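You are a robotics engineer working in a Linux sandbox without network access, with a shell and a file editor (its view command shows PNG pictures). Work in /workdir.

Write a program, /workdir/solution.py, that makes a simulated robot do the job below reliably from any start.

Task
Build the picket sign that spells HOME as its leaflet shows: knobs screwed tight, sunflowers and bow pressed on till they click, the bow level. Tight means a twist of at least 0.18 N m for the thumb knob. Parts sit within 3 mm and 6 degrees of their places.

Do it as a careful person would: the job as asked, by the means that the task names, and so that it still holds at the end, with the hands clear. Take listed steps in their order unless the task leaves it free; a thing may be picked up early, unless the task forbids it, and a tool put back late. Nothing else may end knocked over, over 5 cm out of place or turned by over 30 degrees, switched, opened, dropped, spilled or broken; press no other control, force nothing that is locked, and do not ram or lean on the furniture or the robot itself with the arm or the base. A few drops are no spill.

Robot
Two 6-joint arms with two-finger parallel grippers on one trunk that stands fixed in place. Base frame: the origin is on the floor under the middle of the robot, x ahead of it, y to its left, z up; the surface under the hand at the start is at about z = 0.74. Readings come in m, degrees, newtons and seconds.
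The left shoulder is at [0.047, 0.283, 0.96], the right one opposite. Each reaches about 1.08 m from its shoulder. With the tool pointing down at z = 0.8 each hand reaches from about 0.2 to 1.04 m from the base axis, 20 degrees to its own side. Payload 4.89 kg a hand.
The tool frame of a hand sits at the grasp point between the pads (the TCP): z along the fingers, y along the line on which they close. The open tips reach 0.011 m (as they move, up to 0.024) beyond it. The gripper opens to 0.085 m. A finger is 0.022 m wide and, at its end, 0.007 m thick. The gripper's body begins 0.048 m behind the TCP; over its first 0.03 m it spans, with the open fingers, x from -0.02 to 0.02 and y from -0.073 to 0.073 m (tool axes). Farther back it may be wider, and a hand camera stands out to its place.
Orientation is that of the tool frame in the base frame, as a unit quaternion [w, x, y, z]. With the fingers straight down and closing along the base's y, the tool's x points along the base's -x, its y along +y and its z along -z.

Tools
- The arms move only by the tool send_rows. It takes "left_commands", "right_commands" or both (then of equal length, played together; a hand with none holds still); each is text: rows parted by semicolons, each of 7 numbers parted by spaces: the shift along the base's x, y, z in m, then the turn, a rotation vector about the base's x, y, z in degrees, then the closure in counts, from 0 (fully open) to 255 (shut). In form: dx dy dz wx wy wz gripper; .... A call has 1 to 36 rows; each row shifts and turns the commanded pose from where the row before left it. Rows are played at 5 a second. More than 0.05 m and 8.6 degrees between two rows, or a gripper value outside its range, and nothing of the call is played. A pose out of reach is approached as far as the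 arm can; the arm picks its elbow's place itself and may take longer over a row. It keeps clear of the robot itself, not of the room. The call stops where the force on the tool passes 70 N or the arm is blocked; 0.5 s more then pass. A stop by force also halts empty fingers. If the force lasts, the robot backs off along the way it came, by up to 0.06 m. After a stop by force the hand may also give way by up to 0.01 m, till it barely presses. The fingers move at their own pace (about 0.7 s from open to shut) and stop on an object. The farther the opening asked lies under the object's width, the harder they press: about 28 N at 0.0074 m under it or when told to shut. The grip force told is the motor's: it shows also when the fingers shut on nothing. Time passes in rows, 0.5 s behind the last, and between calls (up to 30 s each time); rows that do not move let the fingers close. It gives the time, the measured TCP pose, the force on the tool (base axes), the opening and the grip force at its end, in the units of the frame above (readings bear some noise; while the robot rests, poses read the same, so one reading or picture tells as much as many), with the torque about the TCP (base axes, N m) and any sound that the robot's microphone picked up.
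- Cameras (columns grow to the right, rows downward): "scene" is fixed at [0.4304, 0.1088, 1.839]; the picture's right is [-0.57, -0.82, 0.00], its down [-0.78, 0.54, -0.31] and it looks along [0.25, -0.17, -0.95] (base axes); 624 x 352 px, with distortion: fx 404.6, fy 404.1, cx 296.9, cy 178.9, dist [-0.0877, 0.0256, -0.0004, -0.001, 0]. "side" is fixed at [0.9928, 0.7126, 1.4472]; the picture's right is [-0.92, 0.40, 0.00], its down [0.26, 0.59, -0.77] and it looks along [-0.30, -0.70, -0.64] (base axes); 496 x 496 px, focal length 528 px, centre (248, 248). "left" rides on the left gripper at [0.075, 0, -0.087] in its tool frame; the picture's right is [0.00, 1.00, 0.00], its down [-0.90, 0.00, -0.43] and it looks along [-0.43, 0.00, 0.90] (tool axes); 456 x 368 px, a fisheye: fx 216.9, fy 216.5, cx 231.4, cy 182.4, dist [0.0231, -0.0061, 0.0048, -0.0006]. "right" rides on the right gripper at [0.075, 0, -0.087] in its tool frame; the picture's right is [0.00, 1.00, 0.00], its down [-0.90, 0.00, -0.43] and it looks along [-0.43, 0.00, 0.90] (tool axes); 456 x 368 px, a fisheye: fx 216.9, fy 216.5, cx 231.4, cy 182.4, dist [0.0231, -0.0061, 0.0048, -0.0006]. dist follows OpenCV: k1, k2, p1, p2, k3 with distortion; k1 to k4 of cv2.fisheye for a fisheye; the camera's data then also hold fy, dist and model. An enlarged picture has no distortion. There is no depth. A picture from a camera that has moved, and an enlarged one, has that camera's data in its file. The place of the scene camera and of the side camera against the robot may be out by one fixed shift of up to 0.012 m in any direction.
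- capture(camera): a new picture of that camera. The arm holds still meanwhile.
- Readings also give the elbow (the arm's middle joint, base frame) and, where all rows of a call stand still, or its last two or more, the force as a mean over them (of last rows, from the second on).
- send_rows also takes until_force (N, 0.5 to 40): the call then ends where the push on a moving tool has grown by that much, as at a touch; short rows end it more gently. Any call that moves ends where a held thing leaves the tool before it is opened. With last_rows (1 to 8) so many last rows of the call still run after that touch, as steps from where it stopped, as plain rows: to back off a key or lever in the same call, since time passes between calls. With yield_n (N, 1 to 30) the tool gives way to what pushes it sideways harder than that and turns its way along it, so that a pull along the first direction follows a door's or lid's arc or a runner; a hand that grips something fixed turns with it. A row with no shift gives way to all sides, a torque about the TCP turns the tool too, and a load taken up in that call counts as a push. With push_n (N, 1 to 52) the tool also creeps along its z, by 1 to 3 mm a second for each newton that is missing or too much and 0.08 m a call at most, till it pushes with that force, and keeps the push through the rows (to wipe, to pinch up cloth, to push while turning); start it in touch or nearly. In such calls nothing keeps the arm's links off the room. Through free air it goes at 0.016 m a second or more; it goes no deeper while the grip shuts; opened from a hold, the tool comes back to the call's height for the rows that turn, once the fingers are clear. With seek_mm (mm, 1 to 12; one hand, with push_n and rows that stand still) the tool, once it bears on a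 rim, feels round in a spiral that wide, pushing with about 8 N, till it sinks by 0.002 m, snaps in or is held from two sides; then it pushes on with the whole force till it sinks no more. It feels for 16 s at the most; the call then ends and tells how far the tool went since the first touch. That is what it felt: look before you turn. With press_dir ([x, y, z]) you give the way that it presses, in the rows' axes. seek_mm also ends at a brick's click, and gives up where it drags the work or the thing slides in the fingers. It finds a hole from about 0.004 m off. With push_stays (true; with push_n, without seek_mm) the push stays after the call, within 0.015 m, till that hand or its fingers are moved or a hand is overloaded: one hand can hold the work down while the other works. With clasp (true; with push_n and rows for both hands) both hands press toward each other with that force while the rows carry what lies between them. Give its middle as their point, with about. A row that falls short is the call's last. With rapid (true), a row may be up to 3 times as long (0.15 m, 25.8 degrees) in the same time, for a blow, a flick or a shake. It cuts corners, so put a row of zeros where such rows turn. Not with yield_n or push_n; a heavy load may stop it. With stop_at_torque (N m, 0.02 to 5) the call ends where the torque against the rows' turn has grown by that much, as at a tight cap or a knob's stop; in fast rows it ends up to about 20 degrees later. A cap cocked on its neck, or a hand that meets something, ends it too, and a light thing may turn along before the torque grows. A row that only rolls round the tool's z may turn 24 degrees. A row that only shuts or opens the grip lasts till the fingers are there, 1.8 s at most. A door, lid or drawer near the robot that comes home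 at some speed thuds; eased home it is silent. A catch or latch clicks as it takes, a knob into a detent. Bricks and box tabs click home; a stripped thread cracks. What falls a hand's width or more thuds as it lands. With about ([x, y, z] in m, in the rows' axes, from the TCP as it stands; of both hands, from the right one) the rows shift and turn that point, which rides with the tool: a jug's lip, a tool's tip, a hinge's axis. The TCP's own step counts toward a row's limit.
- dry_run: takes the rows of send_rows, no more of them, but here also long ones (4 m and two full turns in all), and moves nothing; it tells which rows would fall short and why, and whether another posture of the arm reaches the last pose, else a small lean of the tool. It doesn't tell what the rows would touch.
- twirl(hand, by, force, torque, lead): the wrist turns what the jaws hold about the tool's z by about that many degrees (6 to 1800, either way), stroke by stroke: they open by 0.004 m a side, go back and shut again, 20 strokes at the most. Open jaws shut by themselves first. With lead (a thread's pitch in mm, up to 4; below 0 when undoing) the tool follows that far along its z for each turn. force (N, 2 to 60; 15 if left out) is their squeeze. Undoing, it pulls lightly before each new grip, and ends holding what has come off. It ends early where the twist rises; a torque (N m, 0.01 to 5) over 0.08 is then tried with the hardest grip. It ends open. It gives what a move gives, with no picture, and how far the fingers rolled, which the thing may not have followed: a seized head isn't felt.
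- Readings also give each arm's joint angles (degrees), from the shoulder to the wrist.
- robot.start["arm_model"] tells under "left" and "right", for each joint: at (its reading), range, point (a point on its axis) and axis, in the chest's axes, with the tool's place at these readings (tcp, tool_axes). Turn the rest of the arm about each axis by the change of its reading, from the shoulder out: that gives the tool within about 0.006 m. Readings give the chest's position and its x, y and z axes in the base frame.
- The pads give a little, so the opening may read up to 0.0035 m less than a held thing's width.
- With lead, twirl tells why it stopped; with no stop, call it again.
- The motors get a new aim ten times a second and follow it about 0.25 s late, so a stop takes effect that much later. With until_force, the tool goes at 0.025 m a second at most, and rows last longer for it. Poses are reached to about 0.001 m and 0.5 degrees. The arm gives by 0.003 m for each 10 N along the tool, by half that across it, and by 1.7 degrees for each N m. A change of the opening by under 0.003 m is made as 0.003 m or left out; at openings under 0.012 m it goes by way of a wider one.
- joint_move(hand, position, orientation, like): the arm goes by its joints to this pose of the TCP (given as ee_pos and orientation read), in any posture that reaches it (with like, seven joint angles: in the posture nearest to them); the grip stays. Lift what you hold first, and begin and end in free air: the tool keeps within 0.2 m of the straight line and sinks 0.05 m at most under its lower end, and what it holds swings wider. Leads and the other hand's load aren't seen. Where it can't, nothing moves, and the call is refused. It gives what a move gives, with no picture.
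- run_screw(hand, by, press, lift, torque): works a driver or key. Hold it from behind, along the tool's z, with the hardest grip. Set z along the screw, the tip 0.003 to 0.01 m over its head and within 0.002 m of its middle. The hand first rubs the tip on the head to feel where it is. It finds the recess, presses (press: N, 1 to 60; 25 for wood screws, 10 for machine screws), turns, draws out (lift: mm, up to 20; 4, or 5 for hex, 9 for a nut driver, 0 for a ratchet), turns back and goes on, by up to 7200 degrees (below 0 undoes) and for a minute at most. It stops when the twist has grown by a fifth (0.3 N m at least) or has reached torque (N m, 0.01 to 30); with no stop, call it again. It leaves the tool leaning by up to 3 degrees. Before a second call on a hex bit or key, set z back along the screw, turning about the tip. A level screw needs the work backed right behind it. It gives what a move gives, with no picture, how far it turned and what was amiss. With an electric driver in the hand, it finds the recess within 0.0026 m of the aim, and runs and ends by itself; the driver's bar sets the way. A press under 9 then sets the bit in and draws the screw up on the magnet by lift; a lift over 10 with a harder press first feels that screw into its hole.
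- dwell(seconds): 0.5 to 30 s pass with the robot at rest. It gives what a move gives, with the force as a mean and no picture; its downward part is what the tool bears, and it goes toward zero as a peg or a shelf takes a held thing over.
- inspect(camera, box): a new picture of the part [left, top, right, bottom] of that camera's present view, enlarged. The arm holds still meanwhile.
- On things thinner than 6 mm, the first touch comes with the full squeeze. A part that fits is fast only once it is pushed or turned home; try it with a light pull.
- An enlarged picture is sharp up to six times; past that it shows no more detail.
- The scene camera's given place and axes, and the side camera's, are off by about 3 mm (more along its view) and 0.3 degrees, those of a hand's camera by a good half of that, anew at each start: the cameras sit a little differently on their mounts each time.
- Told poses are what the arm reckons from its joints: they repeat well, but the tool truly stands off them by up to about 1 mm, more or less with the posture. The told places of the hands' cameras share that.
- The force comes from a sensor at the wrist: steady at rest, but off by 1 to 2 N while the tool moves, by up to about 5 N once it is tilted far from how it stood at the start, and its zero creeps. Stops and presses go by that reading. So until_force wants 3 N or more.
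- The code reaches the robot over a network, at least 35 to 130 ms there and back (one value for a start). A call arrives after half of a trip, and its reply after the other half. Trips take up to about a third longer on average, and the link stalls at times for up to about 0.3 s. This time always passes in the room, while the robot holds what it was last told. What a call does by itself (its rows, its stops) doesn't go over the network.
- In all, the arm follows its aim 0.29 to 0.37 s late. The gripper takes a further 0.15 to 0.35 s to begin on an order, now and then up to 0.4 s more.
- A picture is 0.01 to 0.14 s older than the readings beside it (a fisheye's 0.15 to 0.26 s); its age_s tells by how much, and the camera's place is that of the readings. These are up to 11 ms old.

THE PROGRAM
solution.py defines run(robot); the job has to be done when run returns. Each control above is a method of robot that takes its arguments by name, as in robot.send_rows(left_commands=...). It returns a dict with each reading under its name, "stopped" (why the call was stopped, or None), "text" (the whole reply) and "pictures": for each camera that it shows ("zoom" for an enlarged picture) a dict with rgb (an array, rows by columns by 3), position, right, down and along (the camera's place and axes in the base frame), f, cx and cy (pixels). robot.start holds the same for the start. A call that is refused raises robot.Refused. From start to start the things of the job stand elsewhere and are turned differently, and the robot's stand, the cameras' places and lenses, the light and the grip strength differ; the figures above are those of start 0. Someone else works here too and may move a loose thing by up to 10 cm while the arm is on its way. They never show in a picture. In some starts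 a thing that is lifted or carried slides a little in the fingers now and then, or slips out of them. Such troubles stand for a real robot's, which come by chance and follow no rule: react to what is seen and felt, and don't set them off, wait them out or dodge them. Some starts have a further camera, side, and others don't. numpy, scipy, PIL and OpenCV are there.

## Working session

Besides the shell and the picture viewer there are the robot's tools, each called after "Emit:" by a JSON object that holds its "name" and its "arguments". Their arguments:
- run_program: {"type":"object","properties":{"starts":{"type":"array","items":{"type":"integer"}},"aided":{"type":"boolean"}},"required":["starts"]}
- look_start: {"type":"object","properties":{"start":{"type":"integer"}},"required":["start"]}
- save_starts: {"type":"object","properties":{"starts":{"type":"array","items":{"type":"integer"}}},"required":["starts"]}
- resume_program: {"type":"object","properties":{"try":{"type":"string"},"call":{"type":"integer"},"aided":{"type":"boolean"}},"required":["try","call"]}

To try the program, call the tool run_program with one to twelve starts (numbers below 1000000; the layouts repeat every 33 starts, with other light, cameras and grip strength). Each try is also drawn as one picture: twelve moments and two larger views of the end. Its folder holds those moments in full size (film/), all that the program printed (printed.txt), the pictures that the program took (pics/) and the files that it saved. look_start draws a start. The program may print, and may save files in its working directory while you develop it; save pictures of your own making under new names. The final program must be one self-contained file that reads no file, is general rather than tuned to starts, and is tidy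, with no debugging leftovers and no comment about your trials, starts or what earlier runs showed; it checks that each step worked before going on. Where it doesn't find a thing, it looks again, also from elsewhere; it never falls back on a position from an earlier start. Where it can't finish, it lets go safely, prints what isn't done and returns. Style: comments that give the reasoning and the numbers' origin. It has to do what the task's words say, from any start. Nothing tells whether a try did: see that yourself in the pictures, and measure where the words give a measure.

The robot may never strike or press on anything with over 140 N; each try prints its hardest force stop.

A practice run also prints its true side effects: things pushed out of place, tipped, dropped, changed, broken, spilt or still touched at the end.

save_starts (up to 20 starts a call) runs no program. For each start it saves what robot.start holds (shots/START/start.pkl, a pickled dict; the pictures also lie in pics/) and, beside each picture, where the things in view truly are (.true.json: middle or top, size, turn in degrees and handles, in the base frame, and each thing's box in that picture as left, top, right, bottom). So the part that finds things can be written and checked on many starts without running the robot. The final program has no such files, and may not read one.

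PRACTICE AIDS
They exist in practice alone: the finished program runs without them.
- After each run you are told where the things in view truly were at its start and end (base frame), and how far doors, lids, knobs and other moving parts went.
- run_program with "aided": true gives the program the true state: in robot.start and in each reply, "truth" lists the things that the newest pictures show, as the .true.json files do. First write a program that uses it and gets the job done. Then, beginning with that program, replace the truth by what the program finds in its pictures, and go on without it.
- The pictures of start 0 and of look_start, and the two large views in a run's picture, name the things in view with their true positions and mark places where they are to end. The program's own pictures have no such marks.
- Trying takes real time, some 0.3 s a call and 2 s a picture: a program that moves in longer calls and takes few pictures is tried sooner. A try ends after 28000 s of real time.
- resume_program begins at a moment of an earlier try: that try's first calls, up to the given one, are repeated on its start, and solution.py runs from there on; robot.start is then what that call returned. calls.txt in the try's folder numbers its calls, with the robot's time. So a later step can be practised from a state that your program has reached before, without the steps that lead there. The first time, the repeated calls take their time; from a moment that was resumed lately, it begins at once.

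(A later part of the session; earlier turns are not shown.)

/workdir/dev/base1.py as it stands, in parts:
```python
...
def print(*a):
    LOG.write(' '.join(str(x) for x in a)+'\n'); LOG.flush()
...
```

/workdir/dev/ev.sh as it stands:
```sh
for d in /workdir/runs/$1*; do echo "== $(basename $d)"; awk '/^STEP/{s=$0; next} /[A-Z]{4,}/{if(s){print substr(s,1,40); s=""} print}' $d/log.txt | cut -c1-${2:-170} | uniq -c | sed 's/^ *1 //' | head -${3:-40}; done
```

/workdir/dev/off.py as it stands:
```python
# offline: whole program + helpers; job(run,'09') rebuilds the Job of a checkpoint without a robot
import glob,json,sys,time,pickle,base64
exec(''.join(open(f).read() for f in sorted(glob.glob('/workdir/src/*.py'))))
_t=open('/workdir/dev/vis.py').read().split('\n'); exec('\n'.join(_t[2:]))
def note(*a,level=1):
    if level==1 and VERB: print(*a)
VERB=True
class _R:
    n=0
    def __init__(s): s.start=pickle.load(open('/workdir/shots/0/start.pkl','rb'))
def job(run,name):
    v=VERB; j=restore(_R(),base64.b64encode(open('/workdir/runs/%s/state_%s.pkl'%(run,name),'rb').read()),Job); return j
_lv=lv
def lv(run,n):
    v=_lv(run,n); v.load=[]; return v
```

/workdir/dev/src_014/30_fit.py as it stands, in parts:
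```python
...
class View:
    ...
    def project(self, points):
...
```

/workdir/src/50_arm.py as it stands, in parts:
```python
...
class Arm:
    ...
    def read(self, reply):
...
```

Emit:
{"name": "run_program", "arguments": {"starts": [1,4,13,18,5,9,11,12]}}

```text
start 1: the program ran to its end; ended at 1976 s after 870 calls; force stops 0; side effects: none; picture: runs/017_start1/film.png
truly, at the start (base frame, m): sign back middle [0.647, 0.021, 0.769], turned -90.0 degrees; white picket middle [0.598, 0.424, 0.765], turned 82.0 degrees; green picket middle [0.607, 0.324, 0.765], turned -98.0 degrees; white picket middle [0.593, -0.279, 0.765], turned -90.0 degrees; green picket middle [0.692, -0.398, 0.761], turned -86.0 degrees; cross rail middle [0.493, 0.021, 0.761], turned -90.0 degrees; cross rail middle [0.796, 0.021, 0.761], turned -90.0 degrees; letter h plaque middle [0.766, 0.321, 0.757], turned -90.0 degrees; wreath plaque middle [0.766, 0.406, 0.765], turned -90.0 degrees; letter m plaque middle [0.869, -0.224, 0.748], turned -88.0 degrees; letter e plaque middle [0.894, -0.36, 0.748], turned 109.0 degrees; thumb knob middle [0.487, 0.191, 0.758], turned -173.0 degrees; sunflower button middle [0.62, 0.203, 0.759], turned 75.0 degrees; thumb knob middle [0.571, 0.231, 0.758], turned -90.0 degrees; sunflower button middle [0.691, 0.247, 0.759], turned -12.0 degrees; thumb knob middle [0.606, -0.174, 0.758], turned 158.0 degrees
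truly, at the end (base frame, m): sign back middle [0.646, 0.022, 0.769], turned -90.0 degrees; white picket middle [0.644, 0.121, 0.771], turned -90.0 degrees; green picket middle [0.644, 0.055, 0.771], turned -90.0 degrees; white picket middle [0.644, -0.011, 0.771], turned -90.0 degrees; green picket middle [0.644, -0.076, 0.771], turned -90.0 degrees; cross rail middle [0.57, 0.023, 0.776], turned -90.0 degrees; cross rail middle [0.694, 0.022, 0.776], turned -90.0 degrees; letter h plaque middle [0.632, 0.121, 0.78], turned -90.0 degrees; wreath plaque middle [0.632, 0.055, 0.788], turned -90.0 degrees; letter m plaque middle [0.632, -0.011, 0.78], turned -90.0 degrees; letter e plaque middle [0.633, -0.076, 0.78], turned -90.0 degrees; thumb knob middle [0.57, 0.121, 0.79], turned 164.0 degrees; sunflower button middle [0.694, 0.055, 0.792], turned 75.0 degrees; thumb knob middle [0.694, 0.121, 0.79], turned -121.0 degrees; sunflower button middle [0.57, 0.055, 0.792], turned -13.0 degrees; thumb knob middle [0.694, -0.077, 0.79], turned 136.0 degrees
The sign is finished.

start 4: the program ran to its end; ended at 1870 s after 819 calls; force stops 0; side effects: none; picture: runs/017_start4/film.png
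truly, at the start (base frame, m): sign back middle [0.7, 0.035, 0.769], turned -90.0 degrees; white picket middle [0.609, 0.431, 0.765], turned 80.0 degrees; green picket middle [0.646, 0.335, 0.765], turned -90.0 degrees; white picket middle [0.703, -0.26, 0.765], turned -103.0 degrees; green picket middle [0.719, -0.37, 0.765], turned -84.0 degrees; cross rail middle [0.547, 0.035, 0.761], turned -90.0 degrees; cross rail middle [0.85, 0.035, 0.761], turned -90.0 degrees; letter h plaque middle [0.82, 0.335, 0.757], turned -90.0 degrees; wreath plaque middle [0.855, 0.42, 0.765], turned -63.0 degrees; letter m plaque middle [0.886, -0.367, 0.755], turned -81.0 degrees; letter e plaque middle [1.026, -0.208, 0.748], turned -26.0 degrees; thumb knob middle [0.557, 0.256, 0.758], turned -2.0 degrees; sunflower button middle [0.696, 0.253, 0.759], turned -4.0 degrees; thumb knob middle [0.55, 0.212, 0.758], turned -26.0 degrees; sunflower button middle [0.755, 0.245, 0.759], turned -90.0 degrees; thumb knob middle [0.523, -0.15, 0.758], turned 71.0 degrees
truly, at the end (base frame, m): sign back middle [0.699, 0.036, 0.769], turned -90.0 degrees; white picket middle [0.698, 0.134, 0.771], turned -90.0 degrees; green picket middle [0.698, 0.068, 0.771], turned -90.0 degrees; white picket middle [0.697, 0.003, 0.771], turned -90.0 degrees; green picket middle [0.696, -0.063, 0.771], turned -91.0 degrees; cross rail middle [0.623, 0.037, 0.776], turned -90.0 degrees; cross rail middle [0.748, 0.036, 0.776], turned -90.0 degrees; letter h plaque middle [0.686, 0.135, 0.78], turned -91.0 degrees; wreath plaque middle [0.686, 0.068, 0.788], turned -91.0 degrees; letter m plaque middle [0.685, 0.002, 0.78], turned -90.0 degrees; letter e plaque middle [0.685, -0.062, 0.78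], turned -91.0 degrees; thumb knob middle [0.624, 0.135, 0.79], turned -32.0 degrees; sunflower button middle [0.624, 0.069, 0.792], turned -4.0 degrees; thumb knob middle [0.748, 0.135, 0.79], turned -50.0 degrees; sunflower button middle [0.748, 0.069, 0.792], turned -90.0 degrees; thumb knob middle [0.623, -0.063, 0.79], turned 43.0 degrees
The sign is finished.

start 13: the program ran to its end; ended at 1107 s after 536 calls; force stops 0; side effects: none; picture: runs/017_start13/film.png
truly, at the start (base frame, m): sign back middle [0.65, -0.015, 0.769], turned -90.0 degrees; white picket middle [0.597, 0.37, 0.765], turned -90.0 degrees; green picket middle [0.597, 0.285, 0.765], turned -90.0 degrees; white picket middle [0.597, -0.315, 0.765], turned -90.0 degrees; green picket middle [0.612, -0.4, 0.765], turned -90.0 degrees; cross rail middle [0.497, -0.015, 0.761], turned -90.0 degrees; cross rail middle [0.8, -0.015, 0.761], turned -90.0 degrees; letter h plaque middle [0.78, 0.29, 0.757], turned 64.0 degrees; wreath plaque middle [0.83, 0.37, 0.764], turned -96.0 degrees; letter m plaque middle [0.8, -0.211, 0.757], turned -153.0 degrees; letter e plaque middle [0.82, -0.37, 0.757], turned -92.0 degrees; thumb knob middle [0.456, 0.328, 0.753], turned -96.0 degrees; sunflower button middle [0.631, 0.219, 0.759], turned -152.0 degrees; thumb knob middle [0.568, 0.158, 0.758], turned -100.0 degrees; sunflower button middle [0.705, 0.195, 0.759], turned -90.0 degrees; thumb knob middle [0.5, -0.197, 0.758], turned -167.0 degrees
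truly, at the end (base frame, m): sign back middle [0.651, -0.014, 0.769], turned -90.0 degrees; white picket middle [0.649, 0.085, 0.771], turned -90.0 degrees; green picket middle [0.649, 0.019, 0.771], turned -90.0 degrees; white picket middle [0.649, -0.046, 0.771], turned -90.0 degrees; green picket middle [0.649, -0.113, 0.771], turned -90.0 degrees; cross rail middle [0.576, -0.014, 0.776], turned -90.0 degrees; cross rail middle [0.699, -0.014, 0.776], turned -90.0 degrees; letter h plaque middle [0.78, 0.29, 0.757], turned 64.0 degrees; wreath plaque middle [0.831, 0.37, 0.764], turned -96.0 degrees; letter m plaque middle [0.8, -0.211, 0.757], turned -153.0 degrees; letter e plaque middle [0.82, -0.37, 0.757], turned -92.0 degrees; thumb knob middle [0.456, 0.328, 0.753], turned -97.0 degrees; sunflower button middle [0.631, 0.219, 0.759], turned -152.0 degrees; thumb knob middle [0.699, 0.085, 0.79], turned -127.0 degrees; sunflower button middle [0.705, 0.195, 0.759], turned -90.0 degrees; thumb knob middle [0.5, -0.197, 0.758], turned -167.0 degrees
Stopped: the knob didn't go on
Not mounted: knob, knob, knob, sunflower, sunflower, sunflower, sunflower, H, wreath, M, E, bow

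start 18: the program ran to its end; ended at 1951 s after 856 calls; force stops 0; side effects: none; picture: runs/017_start18/film.png
truly, at the start (base frame, m): sign back middle [0.75, -0.115, 0.769], turned -90.0 degrees; white picket middle [0.696, 0.27, 0.765], turned -90.0 degrees; green picket middle [0.696, 0.185, 0.765], turned -90.0 degrees; white picket middle [0.697, -0.415, 0.765], turned -90.0 degrees; green picket middle [0.697, -0.5, 0.765], turned -90.0 degrees; cross rail middle [0.597, -0.115, 0.761], turned -90.0 degrees; cross rail middle [0.9, -0.115, 0.761], turned -90.0 degrees; letter h plaque middle [0.927, 0.165, 0.757], turned -161.0 degrees; wreath plaque middle [0.911, 0.278, 0.765], turned -109.0 degrees; letter m plaque middle [0.897, -0.535, 0.757], turned 22.0 degrees; letter e plaque middle [1.032, -0.411, 0.748], turned -52.0 degrees; thumb knob middle [0.632, 0.077, 0.758], turned 18.0 degrees; sunflower button middle [0.74, 0.095, 0.759], turned -90.0 degrees; thumb knob middle [0.689, 0.123, 0.758], turned 148.0 degrees; sunflower button middle [0.805, 0.095, 0.759], turned -90.0 degrees; thumb knob middle [0.634, -0.351, 0.758], turned 70.0 degrees
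truly, at the end (base frame, m): sign back middle [0.749, -0.112, 0.769], turned -90.0 degrees; white picket middle [0.749, -0.014, 0.771], turned -91.0 degrees; green picket middle [0.748, -0.08, 0.771], turned -90.0 degrees; white picket middle [0.748, -0.145, 0.771], turned -90.0 degrees; green picket middle [0.747, -0.212, 0.771], turned -90.0 degrees; cross rail middle [0.674, -0.112, 0.776], turned -90.0 degrees; cross rail middle [0.797, -0.113, 0.776], turned -90.0 degrees; letter h plaque middle [0.737, -0.013, 0.78], turned -91.0 degrees; wreath plaque middle [0.736, -0.08, 0.788], turned -91.0 degrees; letter m plaque middle [0.737, -0.145, 0.78], turned -90.0 degrees; letter e plaque middle [0.735, -0.211, 0.78], turned -90.0 degrees; thumb knob middle [0.675, -0.013, 0.79], turned -10.0 degrees; sunflower button middle [0.674, -0.079, 0.792], turned -91.0 degrees; thumb knob middle [0.799, -0.014, 0.79], turned 126.0 degrees; sunflower button middle [0.798, -0.08, 0.792], turned -110.0 degrees; thumb knob middle [0.797, -0.212, 0.79], turned 46.0 degrees
The sign is finished.

start 5: the program ran to its end; ended at 1809 s after 805 calls; force stops 0; side effects: none; picture: runs/017_start5/film.png
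truly, at the start (base frame, m): sign back middle [0.6, -0.015, 0.769], turned -90.0 degrees; white picket middle [0.546, 0.37, 0.765], turned -90.0 degrees; green picket middle [0.546, 0.285, 0.765], turned -90.0 degrees; white picket middle [0.546, -0.315, 0.765], turned -90.0 degrees; green picket middle [0.54, -0.45, 0.758], turned -124.0 degrees; cross rail middle [0.447, -0.015, 0.761], turned -90.0 degrees; cross rail middle [0.75, -0.015, 0.761], turned -90.0 degrees; letter h plaque middle [0.773, 0.294, 0.757], turned 139.0 degrees; wreath plaque middle [0.72, 0.37, 0.765], turned -90.0 degrees; letter m plaque middle [0.829, -0.294, 0.748], turned -63.0 degrees; letter e plaque middle [0.82, -0.406, 0.748], turned -56.0 degrees; thumb knob middle [0.471, 0.21, 0.758], turned 175.0 degrees; sunflower button middle [0.419, 0.225, 0.759], turned 4.0 degrees; thumb knob middle [0.565, 0.214, 0.758], turned 35.0 degrees; sunflower button middle [0.655, 0.195, 0.759], turned -90.0 degrees; thumb knob middle [0.435, -0.236, 0.758], turned 142.0 degrees
truly, at the end (base frame, m): sign back middle [0.598, -0.013, 0.769], turned -90.0 degrees; white picket middle [0.596, 0.085, 0.771], turned -90.0 degrees; green picket middle [0.596, 0.019, 0.771], turned -90.0 degrees; white picket middle [0.596, -0.046, 0.771], turned -90.0 degrees; green picket middle [0.597, -0.112, 0.771], turned -90.0 degrees; cross rail middle [0.523, -0.014, 0.776], turned -90.0 degrees; cross rail middle [0.647, -0.014, 0.776], turned -90.0 degrees; letter h plaque middle [0.584, 0.085, 0.78], turned 90.0 degrees; wreath plaque middle [0.584, 0.02, 0.788], turned -90.0 degrees; letter m plaque middle [0.585, -0.045, 0.78], turned -90.0 degrees; letter e plaque middle [0.586, -0.112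, 0.78], turned -90.0 degrees; thumb knob middle [0.523, 0.085, 0.79], turned 147.0 degrees; sunflower button middle [0.523, 0.019, 0.792], turned 4.0 degrees; thumb knob middle [0.647, 0.086, 0.79], turned 13.0 degrees; sunflower button middle [0.647, 0.02, 0.792], turned -91.0 degrees; thumb knob middle [0.523, -0.113, 0.79], turned 120.0 degrees
The sign is finished.

start 9: the program ran to its end; ended at 1845 s after 792 calls; force stops 0; side effects: none; picture: runs/017_start9/film.png
truly, at the start (base frame, m): sign back middle [0.65, -0.065, 0.769], turned -90.0 degrees; white picket middle [0.596, 0.32, 0.765], turned -90.0 degrees; green picket middle [0.596, 0.235, 0.765], turned -90.0 degrees; white picket middle [0.596, -0.365, 0.765], turned -90.0 degrees; green picket middle [0.596, -0.45, 0.765], turned -90.0 degrees; cross rail middle [0.497, -0.065, 0.761], turned -90.0 degrees; cross rail middle [0.8, -0.065, 0.761], turned -90.0 degrees; letter h plaque middle [0.832, 0.229, 0.756], turned 156.0 degrees; wreath plaque middle [0.822, 0.32, 0.765], turned -117.0 degrees; letter m plaque middle [0.746, -0.399, 0.757], turned -2.0 degrees; letter e plaque middle [0.832, -0.349, 0.756], turned -57.0 degrees; thumb knob middle [0.503, 0.178, 0.758], turned 94.0 degrees; sunflower button middle [0.64, 0.145, 0.759], turned -90.0 degrees; thumb knob middle [0.551, 0.113, 0.758], turned -97.0 degrees; sunflower button middle [0.705, 0.145, 0.759], turned -90.0 degrees; thumb knob middle [0.471, -0.261, 0.758], turned 34.0 degrees
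truly, at the end (base frame, m): sign back middle [0.649, -0.062, 0.769], turned -90.0 degrees; white picket middle [0.648, 0.036, 0.771], turned -90.0 degrees; green picket middle [0.648, -0.029, 0.771], turned -90.0 degrees; white picket middle [0.647, -0.095, 0.771], turned -90.0 degrees; green picket middle [0.646, -0.161, 0.771], turned -90.0 degrees; cross rail middle [0.573, -0.062, 0.776], turned -90.0 degrees; cross rail middle [0.698, -0.062, 0.776], turned -90.0 degrees; letter h plaque middle [0.636, 0.036, 0.78], turned 89.0 degrees; wreath plaque middle [0.636, -0.03, 0.788], turned -90.0 degrees; letter m plaque middle [0.636, -0.095, 0.78], turned -90.0 degrees; letter e plaque middle [0.635, -0.161, 0.78], turned -90.0 degrees; thumb knob middle [0.574, 0.037, 0.79], turned 75.0 degrees; sunflower button middle [0.574, -0.029, 0.792], turned -91.0 degrees; thumb knob middle [0.698, 0.036, 0.79], turned -116.0 degrees; sunflower button middle [0.698, -0.03, 0.792], turned -99.0 degrees; thumb knob middle [0.573, -0.161, 0.79], turned 6.0 degrees
The sign is finished.

start 11: the program ran to its end; ended at 2026 s after 924 calls; force stops 0; side effects: none; picture: runs/017_start11/film.png
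truly, at the start (base frame, m): sign back middle [0.75, -0.065, 0.769], turned -90.0 degrees; white picket middle [0.657, 0.332, 0.762], turned -72.0 degrees; green picket middle [0.696, 0.235, 0.765], turned -90.0 degrees; white picket middle [0.696, -0.365, 0.765], turned -90.0 degrees; green picket middle [0.654, -0.49, 0.759], turned 118.0 degrees; cross rail middle [0.597, -0.065, 0.761], turned -90.0 degrees; cross rail middle [0.9, -0.065, 0.761], turned -90.0 degrees; letter h plaque middle [0.902, 0.239, 0.757], turned 144.0 degrees; wreath plaque middle [0.898, 0.337, 0.765], turned 171.0 degrees; letter m plaque middle [0.95, -0.41, 0.753], turned -7.0 degrees; letter e plaque middle [0.851, -0.443, 0.757], turned 167.0 degrees; thumb knob middle [0.587, 0.17, 0.758], turned -8.0 degrees; sunflower button middle [0.74, 0.145, 0.759], turned -90.0 degrees; thumb knob middle [0.651, 0.175, 0.758], turned -171.0 degrees; sunflower button middle [0.805, 0.145, 0.759], turned -90.0 degrees; thumb knob middle [0.613, -0.294, 0.758], turned 146.0 degrees
truly, at the end (base frame, m): sign back middle [0.749, -0.063, 0.769], turned -90.0 degrees; white picket middle [0.747, 0.036, 0.771], turned -90.0 degrees; green picket middle [0.748, -0.03, 0.771], turned -90.0 degrees; white picket middle [0.747, -0.096, 0.771], turned -90.0 degrees; green picket middle [0.746, -0.162, 0.771], turned -90.0 degrees; cross rail middle [0.673, -0.063, 0.776], turned -90.0 degrees; cross rail middle [0.798, -0.063, 0.776], turned -90.0 degrees; letter h plaque middle [0.736, 0.036, 0.78], turned 90.0 degrees; wreath plaque middle [0.737, -0.03, 0.788], turned -90.0 degrees; letter m plaque middle [0.736, -0.096, 0.78], turned -90.0 degrees; letter e plaque middle [0.735, -0.162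, 0.78], turned -90.0 degrees; thumb knob middle [0.674, 0.036, 0.79], turned -35.0 degrees; sunflower button middle [0.674, -0.03, 0.792], turned -91.0 degrees; thumb knob middle [0.798, 0.036, 0.79], turned 169.0 degrees; sunflower button middle [0.798, -0.03, 0.792], turned -90.0 degrees; thumb knob middle [0.673, -0.162, 0.79], turned 122.0 degrees
The sign is finished.

start 12: the program ran to its end; ended at 1805 s after 782 calls; force stops 0; side effects: none; picture: runs/017_start12/film.png
truly, at the start (base frame, m): sign back middle [0.65, -0.015, 0.769], turned -90.0 degrees; white picket middle [0.596, 0.37, 0.765], turned -90.0 degrees; green picket middle [0.596, 0.285, 0.765], turned -90.0 degrees; white picket middle [0.596, -0.315, 0.765], turned -90.0 degrees; green picket middle [0.596, -0.4, 0.765], turned -90.0 degrees; cross rail middle [0.497, -0.015, 0.761], turned -90.0 degrees; cross rail middle [0.8, -0.015, 0.761], turned -90.0 degrees; letter h plaque middle [0.77, 0.285, 0.757], turned -90.0 degrees; wreath plaque middle [0.791, 0.385, 0.765], turned -159.0 degrees; letter m plaque middle [0.806, -0.443, 0.757], turned 168.0 degrees; letter e plaque middle [0.831, -0.315, 0.756], turned 81.0 degrees; thumb knob middle [0.505, 0.228, 0.758], turned 13.0 degrees; sunflower button middle [0.64, 0.195, 0.759], turned -90.0 degrees; thumb knob middle [0.494, 0.173, 0.758], turned 106.0 degrees; sunflower button middle [0.705, 0.195, 0.759], turned -90.0 degrees; thumb knob middle [0.477, -0.25, 0.758], turned 148.0 degrees
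truly, at the end (base frame, m): sign back middle [0.65, -0.014, 0.769], turned -90.0 degrees; white picket middle [0.647, 0.085, 0.771], turned -90.0 degrees; green picket middle [0.648, 0.019, 0.771], turned -90.0 degrees; white picket middle [0.648, -0.047, 0.771], turned -90.0 degrees; green picket middle [0.648, -0.113, 0.771], turned -90.0 degrees; cross rail middle [0.575, -0.013, 0.776], turned -90.0 degrees; cross rail middle [0.698, -0.014, 0.776], turned -90.0 degrees; letter h plaque middle [0.636, 0.085, 0.78], turned -90.0 degrees; wreath plaque middle [0.636, 0.018, 0.788], turned -90.0 degrees; letter m plaque middle [0.637, -0.047, 0.78], turned -90.0 degrees; letter e plaque middle [0.636, -0.114, 0.78], turned -90.0 degrees; thumb knob middle [0.574, 0.085, 0.79], turned -10.0 degrees; sunflower button middle [0.574, 0.019, 0.792], turned -91.0 degrees; thumb knob middle [0.698, 0.085, 0.79], turned 83.0 degrees; sunflower button middle [0.698, 0.019, 0.792], turned -91.0 degrees; thumb knob middle [0.574, -0.113, 0.79], turned 128.0 degrees
The sign is finished.
```

```bash
cd /workdir; dev/ev.sh 017 150 22
```

```text
== 017_start1
STEP 3 green picket (0, -99.0, 0) t 265.
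    DROPPED at [ 667.7 -320.1  826.1] tilt 13.8 head 2.44 291.8
    MOVED
      2     WRONG WIDTH
STEP 4 rail (62.0, 0, 9.0) t 418.1
    MOVED
STEP 11 sunflower (-62.0, 33.0, 18.0) t 
    PUSHED: height 0.4 off [-0.19 -0.4 ] snap
STEP 15 wreath (0, 33.0, 9.0) t 1700.7
    DROPPED at [766.3 406.2 778.9] tilt 0.2 head -0.07 1728.7
== 017_start11
STEP 16 M (0, -33.0, 9.0) t 1603.7
    BAD HOLD [ 3.9 -0.2 28.2] tilt 162.3 head 89.44 True inf
    SET ASIDE
STEP 18 bow (18.0, 33.0, 34.7) t 1762.7
      4     WRONG WIDTH
  plan RESTAGE left (270, 11.4, 0) pitch -20 open 27 cost 8.6 goal [756.3 147.3 749. ] tilt 0.0 head 59.92
== 017_start12
STEP 2 white picket (0, -33.0, 0) t 190.
    DROPPED at [ 584.4 -315.3  787.7] tilt 0.3 head -0.03 219.3
STEP 13 sunflower (-62.0, -33.0, 18.0) t
    PUSHED: height 0.8 off [-0.48 -0.02] snap
== 017_start13
STEP 0 white picket (0, 99.0, 0) t 150.7
    DROPPED at [584.7 369.8 785.8] tilt 0.3 head -0.18 180.6
STEP 3 green picket (0, -99.0, 0) t 324.
    DROPPED at [ 636.7 -168.2  834.2] tilt 0.4 head -0.37 356.3
STEP 7 knob (-62.0, 99.0, 18.0) t 728.7
      9     MOVED
    WRONG WIDTH
      4     MOVED
== 017_start18
STEP 2 white picket (0, -33.0, 0) t 197.
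    DROPPED at [ 737. -202.  834.] tilt 0.5 head -0.38 235.5
STEP 9 knob (-62.0, -99.0, 18.0) t 1110.
  plan RESTAGE right (180, 27.2, 0) pitch 10 open 43 cost 1.1 goal [ 636.2 -323.   749. ] tilt 0.0 head -149.91
== 017_start4
STEP 4 rail (62.0, 0, 9.0) t 301.4
    DROPPED at [851.   35.  785.5] tilt 0.3 head 0.13 343.8
STEP 11 sunflower (-62.0, 33.0, 18.0) t 
    PUSHED: height 0.9 off [-0.4   0.34] snap
STEP 12 sunflower (62.0, -33.0, 18.0) t 
    PUSHED: height -0.2 off [-0.01  0.41] snap
STEP 18 bow (18.0, 33.0, 34.7) t 1744.6
  plan RESTAGE left (180, 46, 0) pitch -80 open 62 cost 7.7 goal [706.2 246.  756.1] tilt 35.0 head 149.79
== 017_start5
STEP 7 knob (-62.0, 99.0, 18.0) t 622.1
    MOVED
== 017_start9
```

```bash
cd /workdir; sed -n '/^STEP 7/,$p' runs/017_start13/log.txt | head -42 | cut -c1-170; echo; sed -n '/^STEP 3/,/^STEP 4/p' runs/017_start1/log.txt | grep -v "shows\|refind" | cut -c1-170
```

```text
STEP 7 knob (-62.0, 99.0, 18.0) t 728.7
    refind [(0.83, [-3.0, -3.0], 0.0)]
      poses ['0.69@0', '0.55@131', '0.77@49', '0.77@49', '0.77@49', '0.55@131', '0.45@176']
      shows 129 covered 1.00 share 0.76
      shows 130 covered 1.00 share 0.84
  located knob [463.1 328.  746.3] tilt 48.8 head -11.94 share 0.77 views 128 
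  plan direct right (0, 27.2, 0) pitch 0 open 43 cost 6.2 goal [575.   85.5 781. ] tilt 0.0 head 179.89
      shows 131 covered 0.00 share 0.00
    MOVED
    refind [(0.82, [-4.0, 0.0], 0.0)]
      poses ['0.68@0', '0.75@49', '0.75@49', '0.75@49', '0.75@49', '0.54@132', '0.45@175']
      shows 133 covered 1.00 share 0.78
      shows 134 covered 1.00 share 0.84
  located knob [463.1 327.9 746.8] tilt 49.3 head -26.61 share 0.75 views 132 
  plan direct right (0, 27.2, 0) pitch 0 open 43 cost 7.3 goal [575.   85.5 781. ] tilt 0.0 head 179.89
      shows 135 covered 0.00 share 0.00
    MOVED
    refind [(0.81, [-4.0, 0.0], 0.0)]
      poses ['0.63@0', '0.67@49', '0.66@49', '0.67@49', '0.67@49', '0.46@134', '0.40@176']
      shows 137 covered 1.00 share 0.77
      shows 138 covered 1.00 share 0.83
  located knob [463.1 328.2 746.5] tilt 48.9 head -24.30 share 0.67 views 136 
  plan direct right (0, 27.2, 0) pitch 0 open 43 cost 6.3 goal [575.   85.5 781. ] tilt 0.0 head 179.89
      shows 139 covered 0.00 share 0.48
    MOVED
    refind [(0.81, [-4.0, 0.0], 0.0)]
      poses ['0.69@0', '0.54@132', '0.76@49', '0.76@49', '0.76@49', '0.55@132', '0.45@176']
      shows 141 covered 1.00 share 0.77
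      shows 142 covered 1.00 share 0.85
  located knob [463.  328.2 746.7] tilt 49.0 head -10.99 share 0.76 views 140 
  plan direct right (0, 27.2, 0) pitch 0 open 43 cost 6.3 goal [575.   85.5 781. ] tilt 0.0 head 179.89
      shows 143 covered 0.00 share 0.00
    MOVED
    refind [(0.81, [-3.0, 0.0], 0.0)]
      poses ['0.69@0', '0.76@49', '0.53@132', '0.75@49', '0.76@49', '0.54@132', '0.45@177']
      shows 145 covered 1.00 share 0.75
      shows 146 covered 1.00 share 0.84
  located knob [463.  328.1 746.4] tilt 48.7 head -7.72 share 0.76 views 144 
  plan direct right (0, 27.2, 0) pitch 0 open 43 cost 6.2 goal [575.   85.5 781. ] tilt 0.0 head 179.89
      shows 147 covered 0.00 share 0.00
    MOVED
    refind [(0.83, [-4.0, 0.0], 0.0)]

STEP 3 green picket (0, -99.0, 0) t 265.9
      flat 0.36 [ 680.6 -398.   753.9] tilt 0.5 head 3.50 free 0.82 [ 680.5 -394.9  753.5] tilt 19.2 head 3.51
  located green picket [ 680.5 -394.9  753.5] tilt 19.2 head 3.51 share 0.82 views 54 
  plan direct right (270, 15.6, 0) pitch -20 open 32 cost 9.0 goal [632.5 -76.9 763. ] tilt 0.0 head 0.06
    refit [ 680.5 -394.9  753.5] tilt 19.1 head 3.54
    refit [ 680.6 -394.9  753.4] tilt 19.1 head 3.55
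    gripped 0.016 hold [ 6.  -0.5 36.5] tilt 159.9 head 90.10
    in hand 59 shift [ 0.14 -0.15 -0.11] turn [-0.02  0.07 -0.09] share 0.89 w 0.016
    DROPPED at [ 667.7 -320.1  826.1] tilt 13.8 head 2.44 291.8
      flat 0.38 [ 667.9 -372.   754.3] tilt 0.7 head 5.10 free 0.69 [ 667.7 -370.9  757.2] tilt 3.8 head 4.13
  located green picket [ 667.7 -370.9  757.2] tilt 3.8 head 4.13 share 0.69 views 60 
  plan direct right (0, 52, 0) pitch -5 open 68 cost 1.8 goal [632.5 -76.9 763. ] tilt 0.0 head 0.06
    MOVED
      flat 0.32 [ 657.6 -326.3  754.9] tilt 0.1 head -8.44 free 0.75 [ 657.4 -328.2  754.7] tilt 12.0 head -8.42
  located green picket [ 657.4 -328.2  754.7] tilt 12.0 head -8.42 share 0.75 views 64 
  plan direct right (0, 52, 0) pitch -5 open 68 cost 2.4 goal [632.5 -76.9 763. ] tilt 0.0 head 0.06
    refit [ 657.4 -328.2  754.7] tilt 11.9 head -8.39
    refit [ 657.4 -328.1  754.5] tilt 11.8 head -8.39
    gripped 0.016 hold [ 0.7  1.1 33.7] tilt 175.2 head 179.79
    WRONG WIDTH
      flat 0.37 [ 657.8 -327.4  754.9] tilt 0.2 head -8.15 free 0.81 [ 657.7 -329.2  754.7] tilt 12.3 head -8.10
  located green picket [ 657.7 -329.2  754.7] tilt 12.3 head -8.10 share 0.81 views 69 
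  plan direct right (180, 52, 0) pitch -5 open 68 cost 2.9 goal [632.5 -76.9 763. ] tilt 0.0 head 0.06
    refit [ 657.9 -329.3  754.6] tilt 12.2 head -8.11
    refit [ 658.  -329.3  754.6] tilt 12.1 head -8.11
    gripped 0.016 hold [-0.6 -0.8 34. ] tilt 175.6 head 0.04
    WRONG WIDTH
      flat 0.37 [ 658.7 -328.3  755.3] tilt 0.1 head -7.36 free 0.81 [ 658.5 -330.2  755.1] tilt 12.6 head -7.34
  located green picket [ 658.5 -330.2  755.1] tilt 12.6 head -7.34 share 0.81 views 74 
  plan direct right (0, 52, -20) pitch -5 open 68 cost 3.1 goal [632.5 -76.9 763. ] tilt 0.0 head 0.06
    refit [ 658.5 -330.2  755. ] tilt 12.5 head -7.34
    refit [ 658.5 -330.1  754.9] tilt 12.3 head -7.35
    gripped 0.0519 hold [-19.3   0.2  26.8] tilt 175.2 head 179.79
    in hand 79 shift [ 0.07 -0.06  0.06] turn [ 0.09  0.08 -0.14] share 0.87 w 0.0519
    sign [80] [0.08 0.03 0.  ] turn 0.13 share 0.83 274
    in hand 81 shift [ 0.   -0.   -0.05] turn [ 0.08 -0.01  0.03] share 0.87 w 0.0519
    host 82 [-0.13 -0.68  0.  ] share 0.81 104 
    down: height 0.3 off [0.25 0.69] force [-0.7  0.3  1.4] True 
    sign [83] [ 0.08 -0.5   0.1 ] turn -0.08 share 0.71 626
    check 84 [0.28 0.21] turn -0.06 shares [0.64]
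checkpoint 04 call 255
STEP 4 rail (62.0, 0, 9.0) t 418.1
```

```bash
cd /workdir; sed -n '/^STEP 16/,/^STEP 17/p;/^STEP 18/,$p' runs/017_start11/log.txt | grep -v "shows\|refind\|letters\|refit\|flat \|poses" | cut -c1-170
```

```text
STEP 16 M (0, -33.0, 9.0) t 1603.7
  located E [ 851.4 -443.4  749.1] tilt 0.2 head -102.94 share 0.87 views 210 
  located M [ 950.4 -410.2  745.1] tilt 11.0 head 85.27 share 0.84 views 213 
  plan direct right (270, 56, 0) pitch -20 open 72 cost 4.6 goal [735.9 -95.1 772. ] tilt 0.0 head 0.01
    gripped 0.056 hold [ 5.4  0.3 28. ] tilt 159.8 head 90.29
    in hand 218 shift [-1.08 -0.24 -0.32] turn [ 0.55 -1.77 -1.02] share 0.82 w 0.056
    sign [219] [-0.09 -0.49  0.09] turn -0.24 share 0.84 214
    in hand 220 shift [-0.4   0.04  0.49] turn [ 0.51 -0.84  0.15] share 0.93 w 0.056
    host 221 [-0.08  0.33  0.01] share 0.80 173 
    BAD HOLD [ 3.9 -0.2 28.2] tilt 162.3 head 89.44 True inf
    SET ASIDE
    in hand 222 shift [-0.09  0.02  0.09] turn [ 0.4  -0.1   0.22] share 0.97 w 0.056
  located M [ 941.7 -407.9  745.4] tilt 12.6 head 90.09 share 0.87 views 223 
  plan direct right (270, 56, 0) pitch -20 open 72 cost 4.5 goal [735.7 -95.6 772. ] tilt 0.0 head -0.23
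    gripped 0.056 hold [ 4.3  0.4 27.3] tilt 160.0 head 90.38
    in hand 228 shift [ 0.16  0.01 -0.28] turn [ 0.19  0.14 -0.05] share 0.86 w 0.056
    sign [229] [ 0.67 -0.14  0.03] turn 0.01 share 0.85 205
    in hand 230 shift [ 0.01 -0.02 -0.07] turn [ 0.09  0.18 -0.05] share 0.95 w 0.056
    host 231 [-0.2   0.49  0.01] share 0.81 175 
    down: height 0.5 off [-0.35 -0.17] force [ 0.9  1.3 -0.2] True 
    sign [232] [-0.92  0.07  0.11] turn 0.15 share 0.73 514
    check 233 [-0.22  0.53] turn 0.28 shares [0.95]
checkpoint 17 call 723
STEP 17 E (0, -99.0, 9.0) t 1715.6
STEP 18 bow (18.0, 33.0, 34.7) t 1762.7
  located bow [1007.8  264.6  740.3] tilt 0.1 head 56.38 share 0.90 views 247 
  plan direct left (270, 11.4, 0) pitch -10 open 27 cost 5.0 goal [754.  -29.7 797.7] tilt 0.0 head -0.08
    gripped 0.0152 hold [-4.7  0.  29. ] tilt 170.2 head 89.68
    WRONG WIDTH
  located bow [1008.2  264.5  740.1] tilt 0.0 head 56.67 share 0.91 views 252 
  plan direct left (90, 11.4, 0) pitch 10 open 27 cost 5.3 goal [754.  -29.7 797.7] tilt 0.0 head -0.08
    gripped 0.0152 hold [ 5.1  0.4 29.1] tilt 169.9 head -89.97
    WRONG WIDTH
  located bow [1008.5  264.4  739.5] tilt 0.1 head 55.53 share 0.90 views 257 
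  plan direct left (270, 11.4, 0) pitch -10 open 27 cost 8.0 goal [754.  -29.7 797.7] tilt 0.0 head -0.08
    gripped 0.0152 hold [-4.7  0.6 29.1] tilt 170.1 head 90.36
    WRONG WIDTH
  located bow [1008.8  264.4  740.1] tilt 0.1 head 58.24 share 0.89 views 262 
  plan direct left (90, 11.4, 0) pitch 10 open 27 cost 8.3 goal [754.  -29.7 797.7] tilt 0.0 head -0.08
    gripped 0.0152 hold [ 5.3 -0.2 27.8] tilt 169.9 head -89.76
    WRONG WIDTH
  located bow [1009.   264.3  740.3] tilt 0.0 head 59.98 share 0.88 views 267 
  plan RESTAGE left (270, 11.4, 0) pitch -20 open 27 cost 8.6 goal [756.3 147.3 749. ] tilt 0.0 head 59.92
    gripped 0.0124 hold [ 3.2  0.1 28.3] tilt 160.3 head 90.36
    in hand 272 shift [-0.59 -0.11  0.01] turn [-0.05  0.19 -0.55] share 0.89 w 0.0124
    in hand 273 shift [ 0.46  0.12 -0.8 ] turn [0.03 0.51 0.4 ] share 0.97 w 0.0124
  located bow [756.1 147.9 749. ] tilt 0.1 head 59.84 share 0.79 views 274 
  plan direct left (0, 46, 0) pitch 0 open 62 cost 0.3 goal [754.  -29.7 797.7] tilt 0.0 head -0.08
    gripped 0.046 hold [ 0.2 -0.1 24.2] tilt 179.6 head 179.70
    in hand 279 shift [ 0.09  0.1  -0.05] turn [-0.01 -0.02  0.68] share 0.86 w 0.046
    sign [280] [0.19 0.37 0.01] turn 0.03 share 0.67 343
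    in hand 281 shift [-0.29 -0.05  0.11] turn [-0.01 -0.94 -0.28] share 0.92 w 0.046
    host 282 [-0.31 -0.1  -0.01] share 0.79 150 
    down: height 0.4 off [0.41 0.02] force [ 0.2  0.3 -0.4] True 
    press: sunk 1.5 force [-5.04  3.08 18.66] snap
    sign [283] [0.21 0.27 0.07] turn 0.19 share 0.69 566
    check 284 [-0.5  -0.26] turn 0.29 shares [0.77]
    sign [286, 287] [-0.41  0.09  0.17] turn -0.18 share 0.64 599
    sign [288, 289] [ 0.15 -0.82  0.12] turn -0.03 share 0.62 553
```

```bash
cd /workdir; grep -n -A12 "view 130$" runs/017_start13/full.txt | cut -c1-170; grep -B12 -m1 "WRONG WIDTH" runs/017_start1/full.txt | cut -c1-200;  cat > /tmp/a.py <<'EOF'
exec(open('/workdir/dev/off.py').read())
R='017_start13'
def g(n): return cv2.resize(lv(R,n).rgb.astype(np.uint8)[:,:,::-1],(450,400),interpolation=cv2.INTER_AREA)
cv2.imwrite('/workdir/m.png',np.hstack([g(n) for n in (128,129,131,139)]))
v=lv(R,131); print(v.tool, v.project(np.array([[.463,.328,.752]])), v.rgb.shape)
EOF
python3 /tmp/a.py
```

```text
582:    view 130
583-        bore 0.54 0.99
584-        bore 0.37 1.00
585-        bore 0.44 0.99
586-        bore 0.46 0.99
587-        bore 0.37 0.97
588-        bore 0.50 0.98
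589-      poses ['0.69@0', '0.55@131', '0.77@49', '0.77@49', '0.77@49', '0.55@131', '0.45@176']
590-      shows 129 covered 1.00 share 0.76
591-      shows 130 covered 1.00 share 0.84
592-  located knob [463.1 328.  746.3] tilt 48.8 head -11.94 share 0.77 views 128 
593-  plan direct right (0, 27.2, 0) pitch 0 open 43 cost 6.2 goal [575.   85.5 781. ] tilt 0.0 head 179.89
594-    l 741.6 [ 419.5  520.4 1020.1] f [-0.6 -0.5 -0.3] tq [ 0.17 -0.01  0.  ] w 0.0848 
    r 322.0 [ 655.  -317.   805.7] f [-0.1  0.7  0.9] tq [-0.04  0.01  0.01] w 0.0679 
    r 325.1 [ 656.8 -322.6  781.9] f [-0.3 -0.1  1.7] tq [-0.01  0.01  0.03] w 0.0679 {'stopped': "stopped in row 10 (right hand): the force on the tool changed by as much as was asked; the commanded 
    r 326.3 [ 656.7 -322.3  782.3] f [-0.4  0.7  0.8] tq [-0.07 -0.04  0.02] w 0.0683 
    r 327.5 [ 656.2 -323.1  783.3] f [0.4 0.7 0.2] tq [-0.07  0.06 -0.02] w 0.0683 
    r 328.7 [ 656.  -321.8  782.4] f [0.7 0.  0.2] tq [ 0.02  0.11 -0.03] w 0.0679 
    r 329.9 [ 657.  -322.5  783.2] f [0.  0.7 0.5] tq [-0.06  0.01 -0.02] w 0.0683 
    view 68
      shows 68 covered 0.98 share 0.93
    refit [ 657.4 -328.1  754.5] tilt 11.8 head -8.39
    r 331.3 [ 656.  -322.   783.3] f [ 0.1  0.  -0.1] tq [0.01 0.02 0.  ] w 0.0683 
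    r 333.7 [ 656.2 -321.7  787.6] f [-0.4  0.9  7.7] tq [ 0.01  0.1  -0.01] w 0.016 
    gripped 0.016 hold [ 0.7  1.1 33.7] tilt 175.2 head 179.79
    WRONG WIDTH
[[ 0.6785 -0.2238  0.6997  0.4098]
 [-0.2958 -0.9551 -0.0187  0.2524]
 [ 0.6724 -0.1943 -0.7142  0.8861]
 [ 0.      0.      0.      1.    ]] [[243.3047 179.6314]] (456, 456, 3)
```

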